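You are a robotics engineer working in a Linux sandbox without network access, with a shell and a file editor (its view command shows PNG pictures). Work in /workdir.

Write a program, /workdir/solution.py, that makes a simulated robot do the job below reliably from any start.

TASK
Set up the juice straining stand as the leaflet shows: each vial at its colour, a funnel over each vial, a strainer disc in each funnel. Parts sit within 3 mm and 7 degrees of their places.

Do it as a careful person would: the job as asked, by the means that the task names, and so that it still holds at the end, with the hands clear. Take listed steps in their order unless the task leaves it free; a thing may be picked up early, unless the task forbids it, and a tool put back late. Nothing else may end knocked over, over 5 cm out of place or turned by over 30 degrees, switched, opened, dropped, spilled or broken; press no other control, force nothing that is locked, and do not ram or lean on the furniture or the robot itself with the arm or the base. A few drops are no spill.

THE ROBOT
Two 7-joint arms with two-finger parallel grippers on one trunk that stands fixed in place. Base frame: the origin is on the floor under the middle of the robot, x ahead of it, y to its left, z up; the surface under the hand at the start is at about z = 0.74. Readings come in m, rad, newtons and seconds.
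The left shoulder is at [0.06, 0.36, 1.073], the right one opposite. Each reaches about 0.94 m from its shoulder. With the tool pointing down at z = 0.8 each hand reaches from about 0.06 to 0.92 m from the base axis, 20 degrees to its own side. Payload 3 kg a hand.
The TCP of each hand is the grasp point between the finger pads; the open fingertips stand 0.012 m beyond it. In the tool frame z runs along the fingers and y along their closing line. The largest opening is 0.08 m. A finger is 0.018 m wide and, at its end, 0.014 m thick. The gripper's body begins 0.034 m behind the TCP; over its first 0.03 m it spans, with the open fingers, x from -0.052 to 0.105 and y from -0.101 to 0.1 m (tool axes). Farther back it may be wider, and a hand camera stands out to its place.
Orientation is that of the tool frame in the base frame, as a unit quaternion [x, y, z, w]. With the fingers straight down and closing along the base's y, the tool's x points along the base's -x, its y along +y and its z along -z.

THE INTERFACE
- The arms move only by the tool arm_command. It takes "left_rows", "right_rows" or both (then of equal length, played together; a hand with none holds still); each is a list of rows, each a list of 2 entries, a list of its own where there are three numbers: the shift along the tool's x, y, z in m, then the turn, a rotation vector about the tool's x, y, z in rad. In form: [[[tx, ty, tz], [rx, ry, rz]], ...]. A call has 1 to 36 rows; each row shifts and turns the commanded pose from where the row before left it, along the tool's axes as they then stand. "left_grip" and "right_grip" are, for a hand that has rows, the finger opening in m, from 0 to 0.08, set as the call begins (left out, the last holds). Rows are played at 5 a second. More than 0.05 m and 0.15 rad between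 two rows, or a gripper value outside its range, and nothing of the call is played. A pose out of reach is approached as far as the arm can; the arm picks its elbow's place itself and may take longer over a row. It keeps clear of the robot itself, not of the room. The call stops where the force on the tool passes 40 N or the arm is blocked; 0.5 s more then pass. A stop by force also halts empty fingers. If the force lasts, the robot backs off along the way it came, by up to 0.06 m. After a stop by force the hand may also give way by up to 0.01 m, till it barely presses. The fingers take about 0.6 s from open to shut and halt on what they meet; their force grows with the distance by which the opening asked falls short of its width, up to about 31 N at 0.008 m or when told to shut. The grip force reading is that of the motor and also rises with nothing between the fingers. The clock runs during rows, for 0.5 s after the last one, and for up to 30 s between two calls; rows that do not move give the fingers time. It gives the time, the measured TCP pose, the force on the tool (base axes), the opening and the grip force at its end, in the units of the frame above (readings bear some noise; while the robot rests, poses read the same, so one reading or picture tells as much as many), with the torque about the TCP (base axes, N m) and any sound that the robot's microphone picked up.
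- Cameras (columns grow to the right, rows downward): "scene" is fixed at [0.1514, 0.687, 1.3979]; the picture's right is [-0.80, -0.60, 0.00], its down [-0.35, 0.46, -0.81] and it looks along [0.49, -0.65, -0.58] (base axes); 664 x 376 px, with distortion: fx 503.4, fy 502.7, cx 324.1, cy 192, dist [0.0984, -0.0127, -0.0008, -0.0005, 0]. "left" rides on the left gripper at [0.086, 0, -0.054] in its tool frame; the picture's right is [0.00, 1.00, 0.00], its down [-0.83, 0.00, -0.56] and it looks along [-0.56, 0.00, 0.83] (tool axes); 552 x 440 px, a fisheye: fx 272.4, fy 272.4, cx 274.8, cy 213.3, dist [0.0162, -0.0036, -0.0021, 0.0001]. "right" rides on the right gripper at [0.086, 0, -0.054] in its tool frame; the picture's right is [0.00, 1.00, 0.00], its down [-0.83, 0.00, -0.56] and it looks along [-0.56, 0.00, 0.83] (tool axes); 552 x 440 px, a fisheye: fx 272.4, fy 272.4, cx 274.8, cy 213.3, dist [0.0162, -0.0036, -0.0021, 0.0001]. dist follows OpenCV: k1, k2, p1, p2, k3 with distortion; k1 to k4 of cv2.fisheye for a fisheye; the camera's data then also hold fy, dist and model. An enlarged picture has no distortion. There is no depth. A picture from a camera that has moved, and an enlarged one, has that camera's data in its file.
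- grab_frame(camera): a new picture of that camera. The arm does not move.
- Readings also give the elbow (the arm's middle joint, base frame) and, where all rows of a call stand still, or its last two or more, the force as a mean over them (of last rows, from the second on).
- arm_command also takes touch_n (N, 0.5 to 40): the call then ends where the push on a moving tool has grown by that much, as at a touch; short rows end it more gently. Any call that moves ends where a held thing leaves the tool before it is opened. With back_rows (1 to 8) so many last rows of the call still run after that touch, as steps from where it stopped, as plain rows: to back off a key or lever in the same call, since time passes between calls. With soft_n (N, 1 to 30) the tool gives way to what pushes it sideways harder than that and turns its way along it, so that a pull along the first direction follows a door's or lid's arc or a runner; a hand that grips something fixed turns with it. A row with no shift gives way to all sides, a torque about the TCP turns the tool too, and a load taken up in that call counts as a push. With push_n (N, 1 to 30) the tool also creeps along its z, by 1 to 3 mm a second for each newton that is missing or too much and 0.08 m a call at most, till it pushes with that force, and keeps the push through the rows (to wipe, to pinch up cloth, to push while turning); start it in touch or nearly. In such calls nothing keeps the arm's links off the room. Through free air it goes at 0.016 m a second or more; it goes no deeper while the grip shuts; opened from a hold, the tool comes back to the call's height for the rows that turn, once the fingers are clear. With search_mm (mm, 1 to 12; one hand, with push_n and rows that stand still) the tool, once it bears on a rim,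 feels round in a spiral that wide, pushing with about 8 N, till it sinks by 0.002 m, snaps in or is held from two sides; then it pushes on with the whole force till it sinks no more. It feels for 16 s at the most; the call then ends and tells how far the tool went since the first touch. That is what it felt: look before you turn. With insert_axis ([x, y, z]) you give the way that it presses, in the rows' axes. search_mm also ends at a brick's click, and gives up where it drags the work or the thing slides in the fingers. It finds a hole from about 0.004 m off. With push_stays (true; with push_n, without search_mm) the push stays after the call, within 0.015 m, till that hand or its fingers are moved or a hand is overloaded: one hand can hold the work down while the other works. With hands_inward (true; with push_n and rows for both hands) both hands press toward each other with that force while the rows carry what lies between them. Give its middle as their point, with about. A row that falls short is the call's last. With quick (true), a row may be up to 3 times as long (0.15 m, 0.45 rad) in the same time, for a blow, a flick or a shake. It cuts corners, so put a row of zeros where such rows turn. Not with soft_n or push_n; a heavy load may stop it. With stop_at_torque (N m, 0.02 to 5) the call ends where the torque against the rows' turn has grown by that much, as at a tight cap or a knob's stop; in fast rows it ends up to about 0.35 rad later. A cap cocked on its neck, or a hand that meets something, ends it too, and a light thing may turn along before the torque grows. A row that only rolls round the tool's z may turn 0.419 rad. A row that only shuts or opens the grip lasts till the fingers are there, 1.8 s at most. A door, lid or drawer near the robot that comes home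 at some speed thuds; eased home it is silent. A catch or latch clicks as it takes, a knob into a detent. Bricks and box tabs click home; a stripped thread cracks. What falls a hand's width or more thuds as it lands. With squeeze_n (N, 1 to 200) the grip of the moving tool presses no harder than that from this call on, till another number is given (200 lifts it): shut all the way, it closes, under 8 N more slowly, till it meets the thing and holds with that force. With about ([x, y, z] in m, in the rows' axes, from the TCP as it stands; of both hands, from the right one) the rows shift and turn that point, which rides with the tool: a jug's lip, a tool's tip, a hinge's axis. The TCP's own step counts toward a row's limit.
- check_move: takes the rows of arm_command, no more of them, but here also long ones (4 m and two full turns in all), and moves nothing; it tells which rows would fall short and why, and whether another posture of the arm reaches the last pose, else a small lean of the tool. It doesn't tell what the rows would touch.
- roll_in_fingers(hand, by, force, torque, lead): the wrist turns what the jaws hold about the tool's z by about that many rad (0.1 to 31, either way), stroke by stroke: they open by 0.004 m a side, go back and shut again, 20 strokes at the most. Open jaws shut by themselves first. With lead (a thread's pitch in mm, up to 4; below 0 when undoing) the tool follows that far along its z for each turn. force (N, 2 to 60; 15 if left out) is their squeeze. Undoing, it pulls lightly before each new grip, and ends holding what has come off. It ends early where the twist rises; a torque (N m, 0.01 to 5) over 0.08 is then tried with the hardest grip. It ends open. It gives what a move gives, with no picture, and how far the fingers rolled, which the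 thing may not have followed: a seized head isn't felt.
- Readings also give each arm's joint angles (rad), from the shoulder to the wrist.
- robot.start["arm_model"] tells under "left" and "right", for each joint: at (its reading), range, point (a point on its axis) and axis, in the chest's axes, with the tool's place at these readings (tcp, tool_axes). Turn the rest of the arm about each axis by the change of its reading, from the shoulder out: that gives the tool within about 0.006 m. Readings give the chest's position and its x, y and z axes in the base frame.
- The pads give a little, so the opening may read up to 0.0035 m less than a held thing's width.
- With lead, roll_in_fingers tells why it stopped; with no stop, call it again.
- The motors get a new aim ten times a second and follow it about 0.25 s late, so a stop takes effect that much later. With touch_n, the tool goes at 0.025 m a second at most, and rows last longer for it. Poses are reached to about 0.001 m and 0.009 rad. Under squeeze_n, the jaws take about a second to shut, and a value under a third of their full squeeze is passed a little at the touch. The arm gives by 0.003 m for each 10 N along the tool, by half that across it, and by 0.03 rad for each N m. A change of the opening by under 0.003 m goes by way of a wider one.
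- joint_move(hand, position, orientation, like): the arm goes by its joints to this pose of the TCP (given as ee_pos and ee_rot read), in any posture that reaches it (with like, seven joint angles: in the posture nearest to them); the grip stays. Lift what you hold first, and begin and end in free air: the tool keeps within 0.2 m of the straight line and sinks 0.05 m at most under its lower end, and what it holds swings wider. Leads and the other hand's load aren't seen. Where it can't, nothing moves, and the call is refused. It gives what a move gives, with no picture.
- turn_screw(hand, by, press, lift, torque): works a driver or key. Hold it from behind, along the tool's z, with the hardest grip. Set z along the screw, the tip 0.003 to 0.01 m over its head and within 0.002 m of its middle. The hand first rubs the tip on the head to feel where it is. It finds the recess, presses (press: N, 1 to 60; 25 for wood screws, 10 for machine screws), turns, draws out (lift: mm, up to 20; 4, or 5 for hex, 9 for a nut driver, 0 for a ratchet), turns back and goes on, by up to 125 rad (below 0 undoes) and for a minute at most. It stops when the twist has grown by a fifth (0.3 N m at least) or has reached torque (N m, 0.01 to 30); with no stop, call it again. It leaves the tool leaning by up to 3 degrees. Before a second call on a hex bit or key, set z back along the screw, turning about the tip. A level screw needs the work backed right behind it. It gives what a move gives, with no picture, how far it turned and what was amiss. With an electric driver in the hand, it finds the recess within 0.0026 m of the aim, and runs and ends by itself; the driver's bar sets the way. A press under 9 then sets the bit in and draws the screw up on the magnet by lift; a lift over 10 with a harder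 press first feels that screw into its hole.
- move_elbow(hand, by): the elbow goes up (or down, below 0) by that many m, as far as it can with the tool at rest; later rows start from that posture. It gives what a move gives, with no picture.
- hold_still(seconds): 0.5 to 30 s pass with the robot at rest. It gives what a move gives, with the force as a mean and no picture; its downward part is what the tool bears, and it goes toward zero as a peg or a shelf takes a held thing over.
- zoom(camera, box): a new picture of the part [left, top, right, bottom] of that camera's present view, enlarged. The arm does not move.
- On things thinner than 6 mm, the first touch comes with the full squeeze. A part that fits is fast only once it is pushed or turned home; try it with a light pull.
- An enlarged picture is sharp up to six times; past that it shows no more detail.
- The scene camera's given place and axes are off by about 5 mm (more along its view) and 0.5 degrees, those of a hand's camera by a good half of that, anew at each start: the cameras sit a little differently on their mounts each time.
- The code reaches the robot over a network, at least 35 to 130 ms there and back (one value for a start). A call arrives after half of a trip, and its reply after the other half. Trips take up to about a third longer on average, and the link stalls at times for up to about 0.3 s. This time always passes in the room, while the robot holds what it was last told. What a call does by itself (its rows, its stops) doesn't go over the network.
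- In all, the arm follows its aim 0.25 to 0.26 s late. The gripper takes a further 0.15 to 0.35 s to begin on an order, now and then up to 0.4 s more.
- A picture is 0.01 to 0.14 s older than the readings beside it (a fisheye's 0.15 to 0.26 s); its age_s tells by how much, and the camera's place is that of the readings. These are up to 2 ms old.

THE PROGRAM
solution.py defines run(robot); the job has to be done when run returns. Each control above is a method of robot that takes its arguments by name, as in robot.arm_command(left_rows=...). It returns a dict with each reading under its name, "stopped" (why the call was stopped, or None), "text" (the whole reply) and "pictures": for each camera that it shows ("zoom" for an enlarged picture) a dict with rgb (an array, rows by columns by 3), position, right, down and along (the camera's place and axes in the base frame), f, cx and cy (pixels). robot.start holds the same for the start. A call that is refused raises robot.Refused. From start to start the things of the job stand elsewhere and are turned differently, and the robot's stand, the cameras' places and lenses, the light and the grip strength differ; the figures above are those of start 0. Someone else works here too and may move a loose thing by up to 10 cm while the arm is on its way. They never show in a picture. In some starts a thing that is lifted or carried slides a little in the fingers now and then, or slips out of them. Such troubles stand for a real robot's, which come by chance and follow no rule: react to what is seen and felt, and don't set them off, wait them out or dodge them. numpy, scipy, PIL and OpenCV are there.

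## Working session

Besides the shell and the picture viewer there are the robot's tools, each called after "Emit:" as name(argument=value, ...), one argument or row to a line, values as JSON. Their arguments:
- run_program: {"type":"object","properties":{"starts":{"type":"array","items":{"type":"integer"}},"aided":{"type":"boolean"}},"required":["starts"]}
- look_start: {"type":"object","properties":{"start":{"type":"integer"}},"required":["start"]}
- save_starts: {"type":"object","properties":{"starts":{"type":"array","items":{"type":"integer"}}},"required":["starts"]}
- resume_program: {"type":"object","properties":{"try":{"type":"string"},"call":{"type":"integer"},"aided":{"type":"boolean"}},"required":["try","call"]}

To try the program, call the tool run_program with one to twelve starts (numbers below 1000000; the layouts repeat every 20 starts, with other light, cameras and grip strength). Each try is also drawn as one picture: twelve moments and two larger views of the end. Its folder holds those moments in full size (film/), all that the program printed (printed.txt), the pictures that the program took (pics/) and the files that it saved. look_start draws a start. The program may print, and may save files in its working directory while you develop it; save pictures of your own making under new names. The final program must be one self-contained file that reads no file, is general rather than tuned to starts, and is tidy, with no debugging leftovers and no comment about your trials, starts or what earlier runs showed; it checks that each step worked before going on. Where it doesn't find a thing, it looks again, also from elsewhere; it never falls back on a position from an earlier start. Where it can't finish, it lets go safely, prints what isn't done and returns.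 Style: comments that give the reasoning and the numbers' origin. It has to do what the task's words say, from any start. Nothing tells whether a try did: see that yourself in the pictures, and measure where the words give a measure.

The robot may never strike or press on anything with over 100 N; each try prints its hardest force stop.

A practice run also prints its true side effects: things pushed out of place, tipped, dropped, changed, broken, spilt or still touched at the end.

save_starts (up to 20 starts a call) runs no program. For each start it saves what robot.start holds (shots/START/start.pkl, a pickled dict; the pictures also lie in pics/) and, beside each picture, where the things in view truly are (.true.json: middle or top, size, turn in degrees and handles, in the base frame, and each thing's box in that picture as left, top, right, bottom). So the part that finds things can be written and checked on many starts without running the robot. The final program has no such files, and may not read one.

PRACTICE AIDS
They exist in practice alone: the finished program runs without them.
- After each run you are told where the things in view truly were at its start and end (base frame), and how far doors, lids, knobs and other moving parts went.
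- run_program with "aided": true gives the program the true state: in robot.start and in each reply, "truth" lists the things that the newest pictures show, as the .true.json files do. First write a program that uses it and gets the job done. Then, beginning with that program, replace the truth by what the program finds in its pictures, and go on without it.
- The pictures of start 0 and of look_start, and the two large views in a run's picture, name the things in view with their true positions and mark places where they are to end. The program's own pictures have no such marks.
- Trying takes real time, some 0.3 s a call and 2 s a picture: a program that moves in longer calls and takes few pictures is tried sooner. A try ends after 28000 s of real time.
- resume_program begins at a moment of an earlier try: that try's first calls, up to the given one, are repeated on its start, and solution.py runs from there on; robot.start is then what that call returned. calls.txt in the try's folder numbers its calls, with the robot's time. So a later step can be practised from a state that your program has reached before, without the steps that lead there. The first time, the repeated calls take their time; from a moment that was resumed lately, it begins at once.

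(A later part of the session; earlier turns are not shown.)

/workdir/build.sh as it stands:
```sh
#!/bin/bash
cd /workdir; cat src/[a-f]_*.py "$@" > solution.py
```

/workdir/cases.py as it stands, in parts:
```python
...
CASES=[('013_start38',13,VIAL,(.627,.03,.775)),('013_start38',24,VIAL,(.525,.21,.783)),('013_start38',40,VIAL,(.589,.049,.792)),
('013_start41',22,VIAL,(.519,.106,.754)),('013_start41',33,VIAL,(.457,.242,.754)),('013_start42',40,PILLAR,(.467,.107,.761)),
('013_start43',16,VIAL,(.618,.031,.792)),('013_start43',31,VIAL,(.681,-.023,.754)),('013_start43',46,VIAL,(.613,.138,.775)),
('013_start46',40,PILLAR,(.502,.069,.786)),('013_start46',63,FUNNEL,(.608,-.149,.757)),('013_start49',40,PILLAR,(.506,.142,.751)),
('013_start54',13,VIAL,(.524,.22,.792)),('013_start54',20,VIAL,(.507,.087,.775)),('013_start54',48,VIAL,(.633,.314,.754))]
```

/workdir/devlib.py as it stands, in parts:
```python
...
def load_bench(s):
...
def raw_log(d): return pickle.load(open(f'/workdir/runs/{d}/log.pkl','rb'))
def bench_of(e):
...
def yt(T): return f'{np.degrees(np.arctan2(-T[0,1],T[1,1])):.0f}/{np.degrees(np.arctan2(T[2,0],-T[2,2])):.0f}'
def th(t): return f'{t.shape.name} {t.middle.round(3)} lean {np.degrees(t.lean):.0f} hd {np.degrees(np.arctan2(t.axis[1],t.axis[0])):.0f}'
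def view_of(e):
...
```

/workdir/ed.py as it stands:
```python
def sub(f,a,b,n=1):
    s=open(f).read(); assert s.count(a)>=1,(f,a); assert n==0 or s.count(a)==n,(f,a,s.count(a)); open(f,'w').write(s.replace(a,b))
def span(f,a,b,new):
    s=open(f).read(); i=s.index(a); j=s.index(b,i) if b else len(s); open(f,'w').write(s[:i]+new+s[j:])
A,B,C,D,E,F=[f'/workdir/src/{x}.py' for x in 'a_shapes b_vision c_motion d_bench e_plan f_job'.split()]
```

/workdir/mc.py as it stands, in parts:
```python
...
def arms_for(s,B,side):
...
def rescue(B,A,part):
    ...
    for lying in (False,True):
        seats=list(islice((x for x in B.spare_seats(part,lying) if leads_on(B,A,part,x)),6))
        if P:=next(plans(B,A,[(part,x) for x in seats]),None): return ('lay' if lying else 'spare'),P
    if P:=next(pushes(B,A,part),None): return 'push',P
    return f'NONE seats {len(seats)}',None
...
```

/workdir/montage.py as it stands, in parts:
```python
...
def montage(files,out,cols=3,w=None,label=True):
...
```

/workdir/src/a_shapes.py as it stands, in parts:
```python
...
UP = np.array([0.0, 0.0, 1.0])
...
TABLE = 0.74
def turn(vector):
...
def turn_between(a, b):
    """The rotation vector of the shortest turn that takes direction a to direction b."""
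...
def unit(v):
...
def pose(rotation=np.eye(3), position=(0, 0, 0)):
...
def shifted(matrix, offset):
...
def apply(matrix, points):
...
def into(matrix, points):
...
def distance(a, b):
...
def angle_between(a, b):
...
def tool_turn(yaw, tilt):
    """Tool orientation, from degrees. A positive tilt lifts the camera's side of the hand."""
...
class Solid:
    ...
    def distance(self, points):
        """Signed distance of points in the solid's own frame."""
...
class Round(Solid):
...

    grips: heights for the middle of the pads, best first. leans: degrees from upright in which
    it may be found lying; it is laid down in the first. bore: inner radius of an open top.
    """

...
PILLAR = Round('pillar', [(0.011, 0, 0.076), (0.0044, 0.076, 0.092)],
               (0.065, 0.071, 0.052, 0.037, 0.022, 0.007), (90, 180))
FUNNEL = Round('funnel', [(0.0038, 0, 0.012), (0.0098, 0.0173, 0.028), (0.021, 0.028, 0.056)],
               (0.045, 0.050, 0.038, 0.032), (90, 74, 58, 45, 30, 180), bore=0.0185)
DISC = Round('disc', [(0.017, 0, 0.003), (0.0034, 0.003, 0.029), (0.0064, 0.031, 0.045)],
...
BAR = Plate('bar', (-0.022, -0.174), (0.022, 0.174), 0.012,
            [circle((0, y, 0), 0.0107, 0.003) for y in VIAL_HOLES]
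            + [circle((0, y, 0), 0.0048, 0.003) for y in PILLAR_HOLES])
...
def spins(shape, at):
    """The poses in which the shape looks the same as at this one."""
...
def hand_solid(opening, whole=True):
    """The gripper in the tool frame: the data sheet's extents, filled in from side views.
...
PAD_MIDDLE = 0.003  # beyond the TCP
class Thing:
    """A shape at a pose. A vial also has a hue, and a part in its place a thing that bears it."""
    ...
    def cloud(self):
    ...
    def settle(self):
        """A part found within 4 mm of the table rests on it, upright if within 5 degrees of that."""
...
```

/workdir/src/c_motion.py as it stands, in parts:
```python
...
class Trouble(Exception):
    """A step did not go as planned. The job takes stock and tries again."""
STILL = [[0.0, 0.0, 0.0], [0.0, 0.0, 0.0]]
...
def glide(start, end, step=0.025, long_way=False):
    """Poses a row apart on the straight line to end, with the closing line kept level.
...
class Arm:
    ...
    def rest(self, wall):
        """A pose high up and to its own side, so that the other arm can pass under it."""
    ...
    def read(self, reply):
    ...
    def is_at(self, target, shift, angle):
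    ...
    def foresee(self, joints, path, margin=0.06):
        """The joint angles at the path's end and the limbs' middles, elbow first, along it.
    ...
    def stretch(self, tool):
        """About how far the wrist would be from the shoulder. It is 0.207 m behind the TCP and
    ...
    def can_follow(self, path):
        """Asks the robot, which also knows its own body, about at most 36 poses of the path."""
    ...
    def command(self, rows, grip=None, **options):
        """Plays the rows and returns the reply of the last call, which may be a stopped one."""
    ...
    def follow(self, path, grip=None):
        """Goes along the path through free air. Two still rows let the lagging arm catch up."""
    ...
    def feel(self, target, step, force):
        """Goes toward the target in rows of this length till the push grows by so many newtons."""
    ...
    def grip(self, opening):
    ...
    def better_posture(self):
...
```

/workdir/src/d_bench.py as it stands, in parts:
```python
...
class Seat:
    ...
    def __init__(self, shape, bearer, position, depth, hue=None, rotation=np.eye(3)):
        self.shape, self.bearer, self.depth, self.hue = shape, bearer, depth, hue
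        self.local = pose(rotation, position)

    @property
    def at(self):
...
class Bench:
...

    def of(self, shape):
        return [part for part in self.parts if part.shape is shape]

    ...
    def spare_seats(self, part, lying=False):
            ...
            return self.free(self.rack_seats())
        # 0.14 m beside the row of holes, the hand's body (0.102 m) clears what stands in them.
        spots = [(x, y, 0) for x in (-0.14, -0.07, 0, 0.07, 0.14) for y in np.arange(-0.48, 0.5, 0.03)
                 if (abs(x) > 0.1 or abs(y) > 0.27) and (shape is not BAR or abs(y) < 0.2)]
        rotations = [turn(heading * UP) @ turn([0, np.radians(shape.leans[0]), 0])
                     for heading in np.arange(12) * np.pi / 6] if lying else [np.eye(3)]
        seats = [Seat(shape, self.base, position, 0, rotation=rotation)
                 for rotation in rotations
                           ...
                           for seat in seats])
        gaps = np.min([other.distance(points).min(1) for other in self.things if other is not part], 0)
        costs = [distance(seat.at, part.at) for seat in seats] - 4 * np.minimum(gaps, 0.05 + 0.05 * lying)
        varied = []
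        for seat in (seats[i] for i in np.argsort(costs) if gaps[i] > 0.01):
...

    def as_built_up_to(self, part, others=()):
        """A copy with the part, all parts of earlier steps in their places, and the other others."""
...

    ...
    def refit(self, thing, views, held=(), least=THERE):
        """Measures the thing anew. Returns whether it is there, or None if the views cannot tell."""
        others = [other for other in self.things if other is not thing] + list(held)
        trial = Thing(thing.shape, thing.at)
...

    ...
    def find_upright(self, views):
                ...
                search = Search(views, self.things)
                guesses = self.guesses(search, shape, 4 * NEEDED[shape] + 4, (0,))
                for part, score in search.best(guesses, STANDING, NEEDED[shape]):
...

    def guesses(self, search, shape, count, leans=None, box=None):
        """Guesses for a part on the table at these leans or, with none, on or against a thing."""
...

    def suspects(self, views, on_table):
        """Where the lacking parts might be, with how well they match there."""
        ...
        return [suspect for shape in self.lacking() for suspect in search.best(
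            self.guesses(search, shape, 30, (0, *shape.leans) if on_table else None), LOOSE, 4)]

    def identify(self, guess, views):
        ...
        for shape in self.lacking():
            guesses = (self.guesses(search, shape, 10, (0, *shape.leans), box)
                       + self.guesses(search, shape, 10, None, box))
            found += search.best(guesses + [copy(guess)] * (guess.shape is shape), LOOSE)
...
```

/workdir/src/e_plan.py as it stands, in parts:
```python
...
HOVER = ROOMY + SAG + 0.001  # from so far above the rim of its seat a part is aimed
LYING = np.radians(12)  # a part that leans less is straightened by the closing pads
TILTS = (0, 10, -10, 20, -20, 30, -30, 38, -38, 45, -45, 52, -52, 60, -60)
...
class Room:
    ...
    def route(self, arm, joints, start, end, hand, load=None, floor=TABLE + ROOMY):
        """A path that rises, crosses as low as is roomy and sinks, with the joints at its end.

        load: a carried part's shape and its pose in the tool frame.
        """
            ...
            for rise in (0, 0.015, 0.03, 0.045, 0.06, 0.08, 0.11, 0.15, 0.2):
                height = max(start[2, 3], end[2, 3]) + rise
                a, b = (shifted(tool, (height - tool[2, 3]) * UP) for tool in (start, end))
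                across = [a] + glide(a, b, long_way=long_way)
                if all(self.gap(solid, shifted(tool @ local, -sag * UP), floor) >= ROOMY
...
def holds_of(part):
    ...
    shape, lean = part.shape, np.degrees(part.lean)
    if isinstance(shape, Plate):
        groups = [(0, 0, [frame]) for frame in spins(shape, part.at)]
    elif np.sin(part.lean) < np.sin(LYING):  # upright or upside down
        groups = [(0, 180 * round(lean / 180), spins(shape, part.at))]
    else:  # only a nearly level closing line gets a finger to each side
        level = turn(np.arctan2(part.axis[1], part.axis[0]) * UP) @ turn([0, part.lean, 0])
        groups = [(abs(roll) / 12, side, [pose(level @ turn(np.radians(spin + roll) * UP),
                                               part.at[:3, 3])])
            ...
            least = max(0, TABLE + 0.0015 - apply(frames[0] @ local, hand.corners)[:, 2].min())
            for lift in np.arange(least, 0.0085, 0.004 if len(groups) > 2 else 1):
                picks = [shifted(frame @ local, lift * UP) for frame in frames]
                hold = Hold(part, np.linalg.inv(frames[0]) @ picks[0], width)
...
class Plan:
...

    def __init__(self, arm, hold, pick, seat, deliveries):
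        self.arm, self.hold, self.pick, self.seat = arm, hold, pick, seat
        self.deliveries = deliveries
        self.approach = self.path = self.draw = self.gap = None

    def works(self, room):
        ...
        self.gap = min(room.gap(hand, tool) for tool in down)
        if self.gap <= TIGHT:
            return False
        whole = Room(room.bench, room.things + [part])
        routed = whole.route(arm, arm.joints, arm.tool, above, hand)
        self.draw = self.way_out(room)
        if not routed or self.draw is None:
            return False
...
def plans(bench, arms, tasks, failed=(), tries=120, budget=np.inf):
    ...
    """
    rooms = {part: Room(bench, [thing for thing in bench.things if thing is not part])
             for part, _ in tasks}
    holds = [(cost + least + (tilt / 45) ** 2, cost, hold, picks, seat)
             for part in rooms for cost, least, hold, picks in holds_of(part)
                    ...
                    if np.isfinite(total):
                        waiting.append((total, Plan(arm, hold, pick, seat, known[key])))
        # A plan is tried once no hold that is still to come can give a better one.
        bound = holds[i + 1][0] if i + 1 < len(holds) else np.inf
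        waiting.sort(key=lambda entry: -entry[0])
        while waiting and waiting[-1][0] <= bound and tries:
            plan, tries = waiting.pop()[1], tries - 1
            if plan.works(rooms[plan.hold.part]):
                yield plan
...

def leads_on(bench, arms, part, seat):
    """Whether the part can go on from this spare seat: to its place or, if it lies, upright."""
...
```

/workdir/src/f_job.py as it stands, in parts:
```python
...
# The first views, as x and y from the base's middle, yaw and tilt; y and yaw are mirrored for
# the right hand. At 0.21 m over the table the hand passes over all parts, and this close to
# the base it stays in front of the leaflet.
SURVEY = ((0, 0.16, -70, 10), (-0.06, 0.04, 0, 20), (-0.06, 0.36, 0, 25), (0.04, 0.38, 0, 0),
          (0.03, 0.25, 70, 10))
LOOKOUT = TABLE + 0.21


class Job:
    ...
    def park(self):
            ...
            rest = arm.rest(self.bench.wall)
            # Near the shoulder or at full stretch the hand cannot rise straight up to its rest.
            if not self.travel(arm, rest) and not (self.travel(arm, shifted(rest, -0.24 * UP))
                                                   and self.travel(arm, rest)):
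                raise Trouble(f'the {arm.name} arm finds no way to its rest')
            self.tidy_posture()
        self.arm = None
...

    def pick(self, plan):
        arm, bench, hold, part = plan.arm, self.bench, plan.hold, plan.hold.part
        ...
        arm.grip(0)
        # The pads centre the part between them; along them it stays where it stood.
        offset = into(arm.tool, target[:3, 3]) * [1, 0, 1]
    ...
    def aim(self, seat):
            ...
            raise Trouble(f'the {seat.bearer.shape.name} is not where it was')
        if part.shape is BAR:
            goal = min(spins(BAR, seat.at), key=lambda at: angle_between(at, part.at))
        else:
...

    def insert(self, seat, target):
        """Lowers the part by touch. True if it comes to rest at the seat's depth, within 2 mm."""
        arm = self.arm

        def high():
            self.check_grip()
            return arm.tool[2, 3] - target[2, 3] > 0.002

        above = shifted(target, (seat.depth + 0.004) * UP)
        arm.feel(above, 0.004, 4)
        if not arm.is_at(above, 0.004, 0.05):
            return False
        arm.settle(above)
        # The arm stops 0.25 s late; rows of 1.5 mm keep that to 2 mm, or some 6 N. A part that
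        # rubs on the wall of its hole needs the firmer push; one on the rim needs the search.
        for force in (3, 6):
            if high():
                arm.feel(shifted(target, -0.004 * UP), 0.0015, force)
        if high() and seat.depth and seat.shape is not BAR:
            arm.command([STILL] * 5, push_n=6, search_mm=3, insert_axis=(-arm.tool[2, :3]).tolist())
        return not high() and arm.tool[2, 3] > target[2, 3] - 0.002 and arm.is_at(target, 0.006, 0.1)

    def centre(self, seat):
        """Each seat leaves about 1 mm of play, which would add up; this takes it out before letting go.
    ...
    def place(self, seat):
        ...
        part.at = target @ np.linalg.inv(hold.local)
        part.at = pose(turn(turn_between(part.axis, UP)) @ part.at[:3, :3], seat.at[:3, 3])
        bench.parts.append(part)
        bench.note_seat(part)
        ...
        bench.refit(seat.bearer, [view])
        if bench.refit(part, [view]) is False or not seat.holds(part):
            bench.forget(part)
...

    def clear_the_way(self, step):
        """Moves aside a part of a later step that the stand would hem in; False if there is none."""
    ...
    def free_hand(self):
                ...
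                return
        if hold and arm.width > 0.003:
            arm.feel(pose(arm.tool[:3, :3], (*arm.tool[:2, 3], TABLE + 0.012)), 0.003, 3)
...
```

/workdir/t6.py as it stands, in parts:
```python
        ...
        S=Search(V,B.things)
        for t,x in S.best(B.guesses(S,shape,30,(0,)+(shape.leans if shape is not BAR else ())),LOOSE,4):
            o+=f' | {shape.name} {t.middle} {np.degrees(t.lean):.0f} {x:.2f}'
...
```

View /workdir/view/c.png

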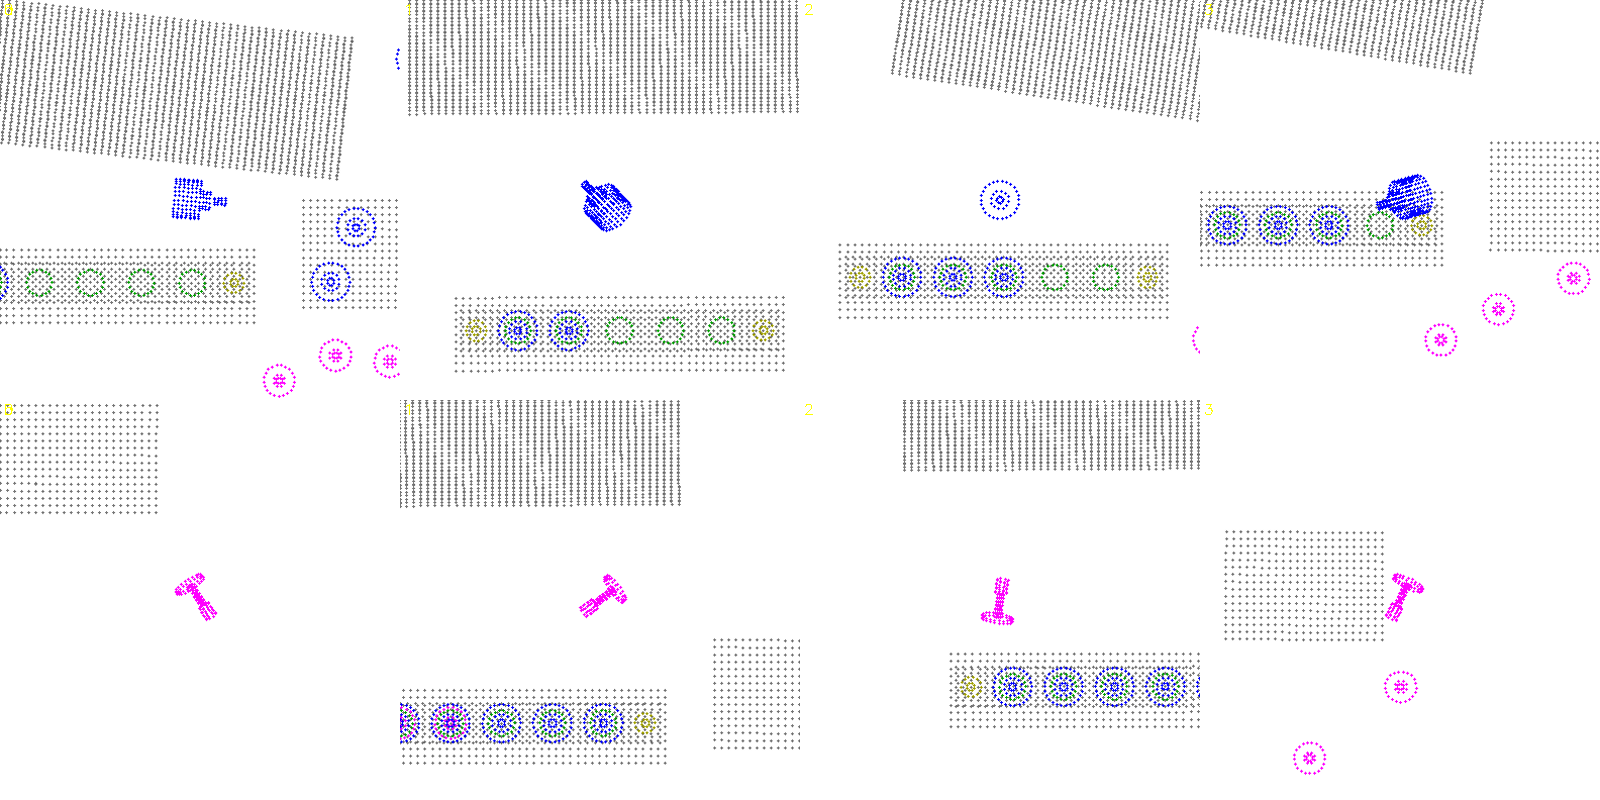

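```bash
cd /workdir && python - <<'X'
from ed import *
span(E,'def leads_on(',None,'''def can_be_picked(room, arms, part, gap=TIGHT, budget=np.inf):
    """A quick test, which leaves out the ways there and back."""
    return any(min(strain(arm, pick) for arm in arms) < budget
               and room.gap(hand_solid(hold.opening), pick) > gap and hold.fits()
               for cost, _, hold, picks in holds_of(part) if cost < budget for pick in picks)


def leads_on(bench, arms, part, seat):
    """Whether the part can go on from this spare seat: to its place or, if it lies, upright."""
    ghost = copy(part)
    ghost.at = seat.at
    later = bench.as_built_up_to(ghost, [other for other in bench.parts if other is not part])
    tasks = later.tasks([ghost])
    if ghost.lean > LYING:
        tasks += [(ghost, spare) for spare in later.spare_seats(ghost)[:3]]
    return any(plans(later, arms, tasks, tries=12, budget=6))


def push_length(room, arms, part, way):
    """How far to push the part this way, and whether the hand then has room to pick it up."""
    (low, high), cloud, free = room.bench.area, part.cloud, 0
    allowed = [min(thing.distance(cloud).min(), 0) - 0.002 for thing in room.things]
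    for length in np.arange(0.01, 0.26, 0.01):
        moved = cloud + length * way
        if (np.any(moved[:, :2] < low + 0.03) or np.any(moved[:, :2] > high - 0.03) or any(
                thing.distance(moved).min() < gap for thing, gap in zip(room.things, allowed))):
            break
        free = length
    for length in np.arange(0.01, free - 0.005, 0.02):
        ghost = Thing(part.shape, shifted(part.at, length * way))
        if can_be_picked(room, arms, ghost, 2 * TIGHT, 1.2):
            return min(length + 0.02, free), True
    return min(free, 0.05), False


def push_starts(part, heading, asides):
    """Yields a cost and a pose of the closed hand, 5 mm behind the part and low on it."""
    hand, cloud, (way, across, _) = hand_solid(0), part.cloud, turn(heading * UP).T
    middle = (cloud.min(0) + cloud.max(0)) / 2
    for veer, tilt, rise, aside in product(range(0, 360, 15), (0, 12, -12, 22, -22, 35, 50),
                                           (0, 0.007, 0.014, 0.021), asides):
        tool = pose(tool_turn(np.degrees(heading) + veer, tilt))
        height = cloud[:, 2].min() + 0.003 + rise - apply(tool, hand.corners)[:, 2].min()
        tool[:3, 3] = *(middle + aside * across - 0.008 * tool[:3, 2])[:2], height
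        if height + 0.012 * tool[2, 2] < middle[2] + 0.003:  # or the tips would ride over it
            back = 0.25
            while back > 0 and (gap := hand.distance(into(tool, cloud + back * way)).min()) > 0.005:
                back -= gap - 0.004
            if back > 0:  # a flat side of the fingers pushes straightest
                yield 100 * rise + 3 * np.sin(np.radians(2 * veer)) ** 2, shifted(tool, -back * way)


def pushes(bench, arms, part, failed):
    """Yields ways to push a hemmed-in part with closed fingers: arm, approach, start and end.

    It goes straight only if pushed at its middle, along or across its length; that is tried first.
    """
    room, whole, hand = Room(bench, bench.without(part)), Room(bench, bench.things), hand_solid(0)
    along = np.angle(complex(*part.at[:2, 1 if isinstance(part.shape, Plate) else 2]))
    for count, asides in ((4, [0]), (12, [-0.01, 0, 0.01])):
        options = []
        for heading in along + np.arange(count) * 2 * np.pi / count:
            way = turn(heading * UP)[:, 0]
            length, frees = push_length(room, arms, part, way)
            for cost, start in push_starts(part, heading, asides) if length > 0.015 else ():
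                end = shifted(start, (length + 0.005) * way)
                cost += room.cost(hand, start) + 3 * resemblance(start, failed)
                if np.isfinite(cost):
                    cost += room.cost(hand, end) + 10 * length + (0 if frees else 6)
                    options += [(cost + strain(arm, start) + strain(arm, end)
                                 + distance(arm.tool, start), arm, start, end) for arm in arms]
        for cost, arm, start, end in sorted(options, key=lambda option: option[0])[:150]:
            above = shifted(start, Plan.LOOK * UP)
            down = glide(above, start, 0.01)
            stroke = glide(start, end, 0.01) + glide(end, shifted(end, Plan.LOOK * UP), 0.01)
            if (np.isfinite(cost) and all(whole.gap(hand, tool) > TIGHT for tool in down)
                    and all(room.gap(hand, tool) > TIGHT for tool in stroke)):
                routed = whole.route(arm, arm.joints, arm.tool, above, hand)
                if routed and room.admits(arm, routed[1], down + stroke) is not None:
                    yield arm, routed[0], start, end
''')
sub(E,'''    rooms = {part: Room(bench, [thing for thing in bench.things if thing is not part])
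             for part, _ in tasks}
''','''    rooms = {part: Room(bench, bench.without(part)) for part, _ in tasks}
''')
sub(E,'''        if self.gap <= TIGHT:
            return False
        whole = Room(room.bench, room.things + [part])
''','''        whole = Room(room.bench, room.things + [part])
        if self.gap <= TIGHT or any(whole.gap(hand, tool) <= TIGHT for tool in down):
            return False
''')
sub(D,'''    def of(self, shape):''','''    def without(self, thing):
        return [other for other in self.things if other is not thing]

    def of(self, shape):''')
sub(D,'''for other in self.things if other is not part], 0)''','''for other in self.without(part)], 0)''')
sub(D,'''[other for other in self.things if other is not thing] + list(held)''','''self.without(thing) + list(held)''')
sub(F,'''                raise Trouble(f'the {arm.name} arm finds no way to its rest')
''','''                # A move by the joints may sink by 0.05 m, and still has to pass over the parts.
                arm.follow(glide(arm.tool, pose(arm.tool[:3, :3], (*arm.tool[:2, 3], LOOKOUT + 0.05))))
                arm.take_posture(rest, arm.home)
''')
span(F,'    def pick(self, plan):','''        # The pads centre''','''    def reach(self, arm, part, approach, opening, planned):
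        """Takes a last look at the part, then lowers the fingers to the planned pose beside it."""
        self.scene, before = part.middle, Thing(part.shape, part.at)
        arm.follow(approach, opening)
        gone = self.bench.review([arm.look()], 0.3)
        if gone or np.linalg.norm(part.middle - before.middle) > 0.006:
            self.scene = gone[0].middle if gone else self.scene
            raise Trouble(f'a {(gone or [part])[0].shape.name} is not where it was')
        target = part.at @ np.linalg.inv(before.at) @ planned
        self.failed.append(target)  # till it has worked
        arm.follow(glide(arm.tool, shifted(target, 0.035 * UP)))
        arm.feel(target, 0.005, 6)
        self.bench.forget(part)  # from here on it may have moved
        if not arm.is_at(target, 0.005, 0.05):
            raise Trouble(f'the fingers met something on their way down to the {part.shape.name}')
        return target

    def push(self, part):
        """Pushes a part to where the hand has room, and finds it again. False if there is no way."""
        self.tidy_posture()
        for arm, approach, start, end in islice(pushes(self.bench, self.arms, part, self.failed), 12):
            self.use(arm)
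            if arm.can_follow(approach + glide(approach[-1], start) + glide(start, end)):
                stroke = (end - start)[:3, 3]
                start = self.reach(arm, part, approach, 0, start)
                arm.feel(shifted(start, stroke), 0.004, 6)  # the bar, the heaviest, weighs 2.4 N
                self.scene = part.middle + (arm.tool - start)[:3, 3]
                arm.follow(glide(arm.tool, shifted(arm.tool, -0.004 * unit(stroke))))
                self.let_go()
                self.take_stock([])
                return True
        return False

    def pick(self, plan):
        arm, hold = plan.arm, plan.hold
        target = self.reach(arm, hold.part, plan.approach, hold.opening, plan.pick)
        arm.grip(0)
''')
span(F,'''        if part.shape is BAR:
            goal = min(spins''','''    def insert(''','''        return seat.straighten(part) @ np.linalg.inv(part.at) @ arm.tool

''')
span(F,'    def insert(','    def centre(','''    def insert(self, seat, target):
        """Lowers the part by touch. True if it comes to rest at the seat's depth."""
        arm, play = self.arm, 0.002 if seat.depth else 0.005  # the table has no rim to catch on

        def high():
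            self.check_grip()
            return arm.tool[2, 3] - target[2, 3] > play

        above, below = shifted(target, (seat.depth + 2 * play) * UP), shifted(target, -2 * play * UP)
        arm.feel(above, 0.004, 4)
        if not arm.is_at(above, 0.004, 0.05):
            return False
        arm.settle(above)
        # The arm stops 0.25 s late; rows of 1.5 mm keep that to 2 mm, or some 6 N. A part that
        # rubs on the wall of its hole needs the firmer push; one on the rim needs the search.
        for force in (3, 6):
            if high():
                arm.feel(below, 0.0015, force)
        if high() and seat.depth and seat.shape is not BAR:
            arm.command([STILL] * 5, push_n=6, search_mm=3, insert_axis=(-arm.tool[2, :3]).tolist())
        return not high() and arm.tool[2, 3] > target[2, 3] - play and arm.is_at(target, 0.006, 0.1)

''')
sub(F,'''        part.at = pose(turn(turn_between(part.axis, UP)) @ part.at[:3, :3], seat.at[:3, 3])
''','''        part.at = seat.straighten(part)
''')
sub(F,'''is False or not seat.holds(part):''','''is False or part.bearer and not seat.holds(part):''')
span(F,'    def clear_the_way(','''        if hold and arm.width > 0.003:''','''    def set_aside(self, part):
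        """Moves the part to where it can go on from: upright, or else laid down in a better way."""
        bench = self.bench
        if can_be_picked(Room(bench, bench.without(part)), self.arms, part):
            for lying in (False, True) if part.lean > LYING and part.shape.leans else (False,):
                seats = (seat for seat in bench.spare_seats(part, lying)
                         if leads_on(bench, self.arms, part, seat))
                if self.move([(part, seat) for seat in islice(seats, 8)]):
                    return True
        return False

    def clear_the_way(self, step):
        """Moves aside a part of a later step that the stand would hem in; False if there is none."""
        bench = self.bench
        for shape in STEPS[STEPS.index(step) + 1:]:
            for part in bench.loose(shape):
                if bench.base.distance(part.cloud).min() < 0.11 and not part.vetted:
                    part.vetted, later = True, bench.as_built_up_to(part)
                    plan = next(plans(later, self.arms, [(part, later.seats(shape)[0])], tries=30),
                                None)
                    if (not plan or plan.gap < 0.006) and self.set_aside(part):
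                        return True
                    if not plan and shape is BAR and self.push(part):
                        return True
        return False

    def advance(self, step):
        """Puts one part of this step in its place, or moves one to where that will be possible."""
        bench = self.bench
        loose = bench.loose(step)
        # Lying parts need a slanted hand at the stand, so they go first, while there is room.
        for parts in ([part for part in loose if part.lean > LYING],
                      [part for part in loose if part.lean <= LYING]):
            if self.move(bench.tasks(parts)) or any(map(self.set_aside, parts)):
                return
        if not any(map(self.push, loose)):
            raise Trouble(f'there is no way to get a {step.name} to its place')

    def free_hand(self):
        """Sets down what the hand still holds, if need be right where it is, and lets go."""
        arm, hold = self.arm, self.hold
        arm.read(self.robot.hold_still(seconds=1))  # what fell comes to rest meanwhile
        if self.holding() and not hold.stuck:
            part, hold.stuck = hold.part, True  # should this fail as well, there is no third try
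            part.at = arm.tool @ np.linalg.inv(hold.local)
            for lying in (False, True) if part.shape.leans else (False,):
                if seat := next(filter(self.way_to, self.bench.spare_seats(part, lying)), None):
                    self.place(seat)
                    return
''')
sub('mc.py','pushes(B,A,part)','pushes(B,A,part,[])')
X
./build.sh; export OMP_NUM_THREADS=1 OPENBLAS_NUM_THREADS=1; cat > t25.py <<'E'
from mc import *
# dry run of the whole job on the planner alone
def dry(s):
    B,_=load_bench(s); A=arms_for(s,B,-1); o=[]; t0=time.time(); vet=set()
    def go(P,tag):
        for a in A:
            if a is not P.arm and distance(a.tool,a.rest(B.wall))>.01:
                T=a.rest(B.wall); a.joints=a.foresee(a.home,glide(a.home_tool,T,.05))[0]; a.tool=T
        p=P.hold.part; a=P.arm; T=P.path[-1]; q=a.foresee(a.joints,P.path)
        a.tool,a.joints=T,q[0]
        if (j:=a.better_posture()) is not None: a.joints=j
        p.at=P.seat.at; B.note_seat(p)
        if tag or P.gap<.006 or abs(P.pick[2,2])<.9: o.append(f'{tag}{p.shape.name} {yt(P.pick)}>{yt(T)} g{P.gap*1e3:.0f}')
    def aside(p):
        if can_be_picked(Room(B,B.without(p)),A,p):
            for ly in (False,True) if p.lean>LYING else (False,):
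                S=list(islice((x for x in B.spare_seats(p,ly) if leads_on(B,A,p,x)),8))
                if P:=next(plans(B,A,[(p,x) for x in S]),None): go(P,'LAY ' if ly else 'ASIDE '); return True
    for step in STEPS:
        while B.loose(step):
            for sh in STEPS[STEPS.index(step)+1:]:
                for p in B.loose(sh):
                    if B.base.distance(p.cloud).min()<.11 and not p.vetted:
                        p.vetted=True; L=B.as_built_up_to(p); P=next(plans(L,A,[(p,L.seats(sh)[0])],tries=30),None)
                        if (not P or P.gap<.006) and not aside(p):
                            o.append(f'STUCK {sh.name} {bool(P)}')
                            if not P and sh is BAR and (x:=next(pushes(B,A,p,[]),None)):
                                d=(x[3]-x[2])[:3,3]; o.append(f'PUSH {x[0].name} {yt(x[2])} {d}'); p.at=shifted(p.at,d-.005*unit(d)); o.append(str(aside(p)))
            for parts in ([p for p in B.loose(step) if p.lean>LYING],[p for p in B.loose(step) if p.lean<=LYING]):
                if parts and (P:=next(plans(B,A,B.tasks(parts)),None)): go(P,''); break
                if any(map(aside,parts)): break
            else: o.append(f'FAIL {step.name}'); return o,time.time()-t0
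    return o,time.time()-t0
for s in map(int,sys.argv[1:]):
    o,t=dry(s); print(s,f'{t:.0f}s',' | '.join(o),flush=True)
E
(timeout 570 python t25.py 13 0 1 2 3 4 5 6 7 8 > /tmp/o1.txt 2>&1 & timeout 570 python t25.py 19 18 17 16 15 14 12 11 10 9 > /tmp/o2.txt 2>&1; wait); cat /tmp/o1.txt /tmp/o2.txt | cut -c1-420
```

```text
13 32s STUCK bar False | PUSH left -2/-12 [-0.035  0.001  0.   ] | None | ASIDE funnel 86/38>90/-11 g10 | FAIL bar
0 37s STUCK bar False | PUSH left -179/35 [-0.055 -0.001  0.   ] | None | ASIDE funnel 93/30>90/-18 g10 | vial 0/-30>-60/-30 g12 | FAIL bar
1 44s 
2 37s 
3 136s LAY funnel -70/-0>30/2 g12 | funnel 30/30>-15/-60 g9
4 162s LAY funnel -39/0>-60/2 g12 | funnel -60/30>135/-60 g12
5 33s 
6 30s 
7 34s ASIDE bar 92/0>90/0 g11
19 64s ASIDE funnel 91/38>90/-9 g12
18 43s STUCK bar False | PUSH right 178/0 [-0.035  0.001  0.   ] | None
17 37s ASIDE bar 88/-0>90/0 g8
16 186s LAY funnel 89/0>-0/1 g12 | funnel -0/-30>30/60 g12
15 56s vial -15/-30>-60/-30 g11
14 33s 
12 35s 
```

```bash
cd /workdir; pgrep -af python | head; export OMP_NUM_THREADS=1 OPENBLAS_NUM_THREADS=1; ./build.sh; cat > t26.py <<'E'
from mc import *
from t17 import why
for s in map(int,sys.argv[1:]):
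    B,_=load_bench(s); A=arms_for(s,B,-1); p=B.of(BAR)[0]; print(s,'base',B.base.middle,'bar',p.middle,'pickable',can_be_picked(Room(B,B.without(p)),A,p),A[0].limits[:,[3,5,6]].T.tolist())
    L=B.as_built_up_to(p); why(L,A,[(p,L.seats(BAR)[0])],tries=30)
    S=B.spare_seats(p); print('  seats',[(x.local[:2,3].round(2).tolist(),leads_on(B,A,p,x)) for x in S])
    why(B,A,[(p,x) for x in S])
    for x in S[:2]:
        g=copy(p); g.at=x.at; L=B.as_built_up_to(g,[o for o in B.parts if o is not p]); why(L,A,L.tasks([g]),tries=12)
E
timeout 400 python t26.py 0 13 18 | cut -c1-400
```

```text
0 base [0.709 0.05  0.761] bar [0.842 0.195 0.752] pickable True [[0.10472, 3.03687], [-0.57596, 3.12414], [-3.64774, 2.07694]]
   {"left ['approach ik']": 20, 'way_out': 7} 5s []
  seats [([0.14, 0.15], False), ([0.14, 0.09], False), ([0.14, 0.03], False), ([0.14, -0.03], False), ([0.14, -0.09], False)]
   {"left ['approach ik']": 7, 'way_out': 2} 3s []
   {"left ['approach ik']": 7, 'way_out': 2} 1s []
   {} 0s []
13 base [0.659 0.05  0.761] bar [0.77  0.162 0.752] pickable False [[0.10472, 3.03687], [-0.57596, 3.12414], [-3.64774, 2.07694]]
   {} 0s []
  seats [([0.14, 0.12], False), ([0.14, 0.06], False), ([0.14, 0.18], False), ([0.14, 0.0], False)]
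   {} 0s []
   {} 0s []
   {} 0s []
18 base [0.609 0.049 0.761] bar [0.516 0.06  0.752] pickable False [[0.10472, 3.03687], [-0.57596, 3.12414], [-3.64774, 2.07694]]
   {} 0s []
  seats []
   {} 0s []
```

```bash
cd /workdir && export OMP_NUM_THREADS=1 OPENBLAS_NUM_THREADS=1; cat > t27.py <<'E'
from mc import *
B,_=load_bench(0); A=arms_for(0,B,-1); p=B.of(BAR)[0]; a=A[0]; print(a.limits, a.joints)
for yaw in (90,-90):
    R=tool_turn(yaw,0); pick=p.at@pose(R,np.array([0,0,-.0015])-PAD_MIDDLE*R[:,2]); ab=shifted(pick,.05*UP); hi=pose(ab[:3,:3],(*ab[:2,3],1.2))
    print(yaw,a.stretch(pick),a.stretch(hi))
    for nm,path in (('high',glide(a.tool,hi)+glide(hi,ab)),('slant',glide(a.tool,ab))):
        r=a.foresee(a.joints,path,0); print('  ',nm,r and r[0])
E
python t27.py; grep "plan bar" runs/012_start40/dbg.txt
```

```text
[[-2.862 -1.728 -2.862  0.105 -2.862 -0.576 -3.648]
 [ 2.862  1.728  2.862  3.037  2.862  3.124  2.077]] [ 0.042 -0.373 -0.149  2.126 -0.055  1.385 -0.087]
90 0.7193977670005794 0.7851321713822054
   high None
   slant [ 0.252  1.256 -0.101  0.741  0.105  1.148  1.761]
-90 0.7193977670005796 0.7851321713822054
   high None
   slant [ 0.182  1.254  0.061  0.742 -0.064  1.146 -1.331]
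 365.5 plan bar [0.841 0.195 0.752] lean 0 hd 23 left gap 12 -89/-10>-90/-10 to [0.709 0.05  0.836] draw (0.0 0.0 0.0) 1s
```

```bash
cd /workdir && python - <<'X'
from ed import *
sub(E,'''                height = max(start[2, 3], end[2, 3]) + rise
                a, b = (shifted(tool, (height - tool[2, 3]) * UP) for tool in (start, end))
''','''                height = min(max(start[2, 3], end[2, 3]), LOOKOUT) + rise
                a, b = (shifted(tool, max(0, height - tool[2, 3]) * UP) for tool in (start, end))
''')
sub(E,'''        """A path that rises, crosses as low as is roomy and sinks, with the joints at its end.
''','''        """A path that rises, crosses as low as is roomy and sinks, with the joints at its end.

        From or to a pose high up it crosses on a slope, as the reach is shorter up there.''')
sub(F,'''LOOKOUT = TABLE + 0.21
''','')
sub(F,'''# the right hand. At 0.21 m over the table the hand passes over all parts, and this close to
# the base it stays in front of the leaflet.''','''# the right hand. This close to the base the hand stays in front of the leaflet.''')
sub(E,'''LYING = np.radians(12)''','''LOOKOUT = TABLE + 0.21  # at this height the hand passes over all parts
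LYING = np.radians(12)''')
span(F,'''            # Near the shoulder or at full stretch''','''                # A move by the joints''','''            if not self.travel(arm, rest):
''')
sub(E,'''    if isinstance(shape, Plate):
        groups = [(0, 0, [frame]) for frame in spins(shape, part.at)]
    elif np.sin(part.lean) < np.sin(LYING):  # upright or upside down
        groups = [(0, 180 * round(lean / 180), spins(shape, part.at))]
    else:  # only a nearly level closing line gets a finger to each side
        level =''','''    if isinstance(shape, Plate):
        groups, lifts = [(0, 0, [frame]) for frame in spins(shape, part.at)], (0, 0.004)
    elif np.sin(part.lean) < np.sin(LYING):  # upright or upside down
        groups, lifts = [(0, 180 * round(lean / 180), spins(shape, part.at))], (0,)
    else:  # only a nearly level closing line gets a finger to each side
        lifts = (0, 0.004, 0.008)
        level =''')
sub(E,'''            for lift in np.arange(least, 0.0085, 0.004 if len(groups) > 2 else 1):
''','''            for lift in [least + extra for extra in lifts if least + extra < 0.0085]:
''')
span(D,'''        # 0.14 m beside the row''','''        rotations = [''','''        # From 0.125 m beside the row of holes, the hand's body (0.102 m) clears what stands in them.
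        if shape is BAR:
            spots = product((-0.155, -0.14, -0.127, 0.127, 0.14), np.arange(-0.2, 0.21, 0.01), [0])
        else:
            spots = [(x, y, 0) for x in (-0.14, -0.07, 0, 0.07, 0.14)
                     for y in np.arange(-0.48, 0.5, 0.03) if abs(x) > 0.1 or abs(y) > 0.27]
        spots = np.array(list(spots))
''')
sub(F,'''                    if not plan and shape is BAR and self.push(part):
                        return True
''','')
sub('t25.py','''                            if not P and sh is BAR and (x:=next(pushes(B,A,p,[]),None)):
                                d=(x[3]-x[2])[:3,3]; o.append(f'PUSH {x[0].name} {yt(x[2])} {d}'); p.at=shifted(p.at,d-.005*unit(d)); o.append(str(aside(p)))
''','')
sub('t25.py','''            else: o.append(f'FAIL {step.name}'); return o,time.time()-t0''','''            else:
                p=B.loose(step)[0]
                if len(o)<9 and (x:=next(pushes(B,A,p,[]),None)):
                    d=(x[3]-x[2])[:3,3]; o.append(f'PUSH {x[0].name} {yt(x[2])} {d}'); p.at=shifted(p.at,d-.005*unit(d)); continue
                o.append(f'FAIL {step.name}'); return o,time.time()-t0''')
X
./build.sh; export OMP_NUM_THREADS=1 OPENBLAS_NUM_THREADS=1; (timeout 570 python t25.py 13 0 11 10 3 > /tmp/o1.txt 2>&1 & timeout 570 python t25.py 18 17 9 8 4 > /tmp/o2.txt 2>&1; wait); cat /tmp/o1.txt /tmp/o2.txt | cut -c1-420
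```

```text
13 34s STUCK bar False | ASIDE funnel 86/38>90/-11 g10 | PUSH left 178/12 [0.004 0.135 0.   ]
0 39s ASIDE funnel 93/30>90/-18 g10 | vial 0/-30>-60/-30 g12 | funnel -165/30>-120/30 g12
11 170s LAY funnel 87/0>120/-2 g12 | LAY funnel 120/0>-0/0 g12 | funnel 180/45>-105/-45 g12
10 38s ASIDE bar 90/-0>90/0 g12
3 77s LAY funnel -70/-0>30/2 g12 | funnel 30/30>-15/-60 g9
18 23s ASIDE bar 88/-0>90/0 g3
17 22s ASIDE bar 88/-0>90/0 g8
9 23s funnel -59/30>-30/-28 g11
8 27s 
4 25s funnel 141/-30>150/58 g12
```

```bash
cd /workdir && export OMP_NUM_THREADS=1 OPENBLAS_NUM_THREADS=1; cat > t28.py <<'E'
from mc import *
from t17 import why
s=int(sys.argv[1]); B,_=load_bench(s); A=arms_for(s,B,-1)
for sh in STEPS[:3]:
    while B.loose(sh): p,x=B.tasks(B.loose(sh))[0]; p.at=x.at; B.note_seat(p)
p=[p for p in B.loose(FUNNEL) if p.lean>.3][0]; print(B.base.middle,th(p))
why(B,A,B.tasks([p])); why(B,A,[(p,x) for x in B.spare_seats(p)])
S=list(islice((x for x in B.spare_seats(p,True) if leads_on(B,A,p,x)),8)); print([(x.at[:2,3].round(2).tolist(),round(np.degrees(np.arctan2(x.at[1,2],x.at[0,2])))) for x in S])
P=why(B,A,[(p,x) for x in S])[0]; p.at=P.seat.at; print(th(p))
why(B,A,B.tasks([p])); why(B,A,[(p,x) for x in B.spare_seats(p)])
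a=P.arm; a.joints=a.foresee(a.joints,P.path)[0]; a.tool=P.path[-1]; print(a.joints,a.better_posture())
why(B,A,B.tasks([p])); why(B,A,[(p,x) for x in B.spare_seats(p)])
E
(python t28.py 11 > /tmp/o1.txt 2>&1 & python t28.py 16 > /tmp/o2.txt 2>&1; wait); cat /tmp/o1.txt /tmp/o2.txt | cut -c1-300
```

```text
[0.659 0.05  0.761] funnel [ 0.717 -0.413  0.761] lean 88 hd -92
   {"right ['approach geo']": 33, "right ['approach ik']": 18, 'way_out': 8} 12s []
   {"right ['approach geo']": 10, 'way_out': 2} 5s []
[([0.81, -0.45], 120), ([0.7, -0.44], 30), ([0.78, -0.35], -60), ([0.8, -0.43], 90), ([0.81, -0.35], -120), ([0.8, -0.31], -90), ([0.61, -0.35], 150), ([0.54, -0.26], 150)]
   {'ok': 1} 2s ['right 87/0>120/-2 gap 12 [ 0.785 -0.346  0.761]']
funnel [ 0.799 -0.37   0.761] lean 90 hd -60
   {"right ['approach geo']": 2, 'ok': 1} 4s ['right -60/30>15/-60 gap 12 [0.659 0.162 0.808]']
   {"right ['approach geo']": 2} 5s []
[-0.388  0.977  0.403  1.48  -0.254  0.557 -2.078] None
   {"right ['approach geo']": 5, "right ['approach ik']": 3, "right ['approach limb']": 2, 'way_out': 2} 5s []
   {"right ['approach geo']": 2} 3s []
[0.609 0.1   0.761] funnel [ 0.649 -0.375  0.761] lean 91 hd -91
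   {} 1s []
   {} 1s []
[([0.73, -0.4], 60), ([0.76, -0.4], 120), ([0.65, -0.39], 30), ([0.78, -0.38], 180), ([0.7, -0.39], 150), ([0.58, -0.38], 0), ([0.72, -0.33], 30), ([0.73, -0.3], -60)]
   {'ok': 1} 1s ['right 89/0>120/1 gap 12 [ 0.734 -0.296  0.761]']
funnel [ 0.748 -0.321  0.761] lean 90 hd -60
   {"right ['carry ik']": 2, "right ['approach ik']": 2, "right ['approach geo']": 1, 'ok': 1} 9s ['right -60/30>120/-60 gap 12 [0.609 0.212 0.808]']
   {"right ['approach ik']": 19, "right ['approach geo']": 4, 'way_out': 2} 10s []
[-0.167  0.859  0.24   1.567 -0.29   0.743 -1.887] None
   {"right ['approach ik']": 1, 'ok': 1} 2s ['right -60/30>30/-60 gap 12 [0.609 0.212 0.808]']
   {"right ['approach ik']": 19, "right ['approach geo']": 4, 'way_out': 2} 9s []
```

```bash
cd /workdir && python - <<'X'
from ed import *
sub(A,'''it may be found lying; it is laid down in the first. bore: inner radius of an open top.''','''it lies by itself. bore: inner radius of an open top.''')
sub(A,'(0.065, 0.071, 0.052, 0.037, 0.022, 0.007), (90, 180))','(0.065, 0.071, 0.052, 0.037, 0.022, 0.007), (90,))')
sub(A,'(90, 74, 58, 45, 30, 180), bore=0.0185)','(58, 90), bore=0.0185)')
sub(D,'''        self.local = pose(rotation, position)
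''','''        self.local = pose(rotation, position)
        self.cost = 0.0  # of a spare seat: that of the move onward
''')
span(D,'''        rotations = [turn(heading''','''        seats = [Seat(shape, self.base, position''','''        rotations = [turn(heading * np.pi / 6 * UP) @ turn([0, np.radians(lean), 0])
                     for heading in range(12) for lean in shape.leans] if lying else [np.eye(3)]
''')
span(D,'''        varied = []''','''    def as_built_up_to''','''        varied, apart = [], 0.11 if lying else 0.045
        for seat in (seats[i] for i in np.argsort(costs) if gaps[i] > 0.008):
            if all(distance(seat.local, other.local) + 0.13 * angle_between(seat.local, other.local)
                   > apart for other in varied):
                varied.append(seat)
                if len(varied) == (48 if lying else 16):
                    break
        return varied

''')
sub(D,"(0, *shape.leans) if on_table else None)","on_table)") 
sub(D,"self.guesses(search, shape, 10, (0, *shape.leans), box)","self.guesses(search, shape, 10, True, box)")
sub(D,"self.guesses(search, shape, 10, None, box)","self.guesses(search, shape, 10, False, box)")
span(D,'    def guesses(self','''        if shape is BAR:
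            return [guess''','''    def guesses(self, search, shape, count, on_table, box=None, leans=None):
        """Guesses for a part on the table, or else on or against a thing."""
        low, high = box or self.area
        # A funnel may also lie upside down, or at any lean with its stem under something.
        leans = on_table and (leans or (0, *shape.leans, *(30, 45, 74, 180) * (shape is FUNNEL)))
''')
sub(D,"4 * NEEDED[shape] + 4, (0,))","4 * NEEDED[shape] + 4, True, leans=(0,))")
sub(E,'''    def __init__(self, arm, hold, pick, seat, deliveries):
        self.arm, self.hold, self.pick, self.seat = arm, hold, pick, seat
        self.deliveries = deliveries
''','''    def __init__(self, arm, hold, pick, seat, deliveries, cost):
        self.arm, self.hold, self.pick, self.seat = arm, hold, pick, seat
        self.deliveries, self.cost = deliveries, cost
''')
sub(E,'''[(cost + least + (tilt / 45) ** 2, cost, hold, picks, seat)''','''[(cost + seat.cost + least + (tilt / 45) ** 2, cost + seat.cost, hold, picks, seat)''')
sub(E,'''waiting.append((total, Plan(arm, hold, pick, seat, known[key])))''','''waiting.append(Plan(arm, hold, pick, seat, known[key], total))''')
sub(E,'''        waiting.sort(key=lambda entry: -entry[0])
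        while waiting and waiting[-1][0] <= bound and tries:
            plan, tries = waiting.pop()[1], tries - 1
''','''        waiting.sort(key=lambda plan: -plan.cost)
        while waiting and waiting[-1].cost <= bound and tries:
            plan, tries = waiting.pop(), tries - 1
''')
span(E,'def leads_on(','def push_length','''def stepping_stones(bench, arms, part, lying):
    """The spare seats from which the part can go on: to its place or, if it lies, upright."""
    seats, others = bench.spare_seats(part, lying), [p for p in bench.parts if p is not part]
    for seat in seats:
        ghost = copy(part)
        ghost.at = seat.at
        later = bench.as_built_up_to(ghost, others)
        tasks = later.tasks([ghost])
        for spare in later.spare_seats(ghost)[:3] if lying else ():
            spare.cost = 2.0  # one more move
            tasks.append((ghost, spare))
        onward = next(plans(later, arms, tasks, tries=8, budget=6), None)
        seat.cost = onward.cost if onward else np.inf
    return [seat for seat in seats if np.isfinite(seat.cost)]


''')
sub(F,'''                seats = (seat for seat in bench.spare_seats(part, lying)
                         if leads_on(bench, self.arms, part, seat))
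                if self.move([(part, seat) for seat in islice(seats, 8)]):
''','''                if self.move([(part, seat) for seat in stepping_stones(bench, self.arms, part, lying)]):
''')
sub('mc.py','list(islice((x for x in B.spare_seats(part,lying) if leads_on(B,A,part,x)),6))','stepping_stones(B,A,part,lying) if can_be_picked(Room(B,B.without(part)),A,part) else []')
sub('t25.py','list(islice((x for x in B.spare_seats(p,ly) if leads_on(B,A,p,x)),8))','stepping_stones(B,A,p,ly)')
sub('t6.py',"B.guesses(S,shape,30,(0,)+(shape.leans if shape is not BAR else ()))","B.guesses(S,shape,30,True)")
X
./build.sh; export OMP_NUM_THREADS=1 OPENBLAS_NUM_THREADS=1; (timeout 570 python t25.py 11 3 13 > /tmp/o1.txt 2>&1 & timeout 570 python t25.py 16 18 7 19 > /tmp/o2.txt 2>&1; wait); cat /tmp/o1.txt /tmp/o2.txt | cut -c1-420
```

```text
11 139s LAY funnel 87/-10>-38/21 g12
3 113s LAY funnel -70/10>-0/-20 g12
13 39s STUCK bar False | ASIDE funnel 86/38>90/-11 g10 | PUSH left 178/12 [0.004 0.135 0.   ]
16 116s LAY funnel 89/-10>-0/23 g12 | funnel -0/-30>-90/28 g11
18 25s ASIDE bar 88/-0>90/0 g3
7 28s ASIDE bar 92/0>90/0 g11
19 39s 
```

```bash
cd /workdir && export OMP_NUM_THREADS=1 OPENBLAS_NUM_THREADS=1; cat > t29.py <<'E'
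from cases import *
ims=[]
for d,i,sh,P in (CASES[0],CASES[8],CASES[9],CASES[13]):
    L=raw_log(d); v=view_of(L[i+3]); B=bench_of(L[i]); c=v.project(np.array(P)).astype(int)
    im=np.clip(v.rgb[...,::-1]*(150/np.percentile(v.rgb,80)),0,255).astype(np.uint8); m=v.unexplained(B.things)
    e=(np.abs(v.coarse)*255).astype(np.uint8); o=np.dstack([e*m,e*m,e])
    x0,y0=max(0,c[0]-110),max(0,c[1]-80)
    ims+=[cv2.resize(a[y0:y0+160,x0:x0+220],None,fx=3,fy=3,interpolation=cv2.INTER_CUBIC) for a in (im,o)]
montage(ims,'view/a.png',4,480)
E
python t29.py
```

```text
(no output)
```

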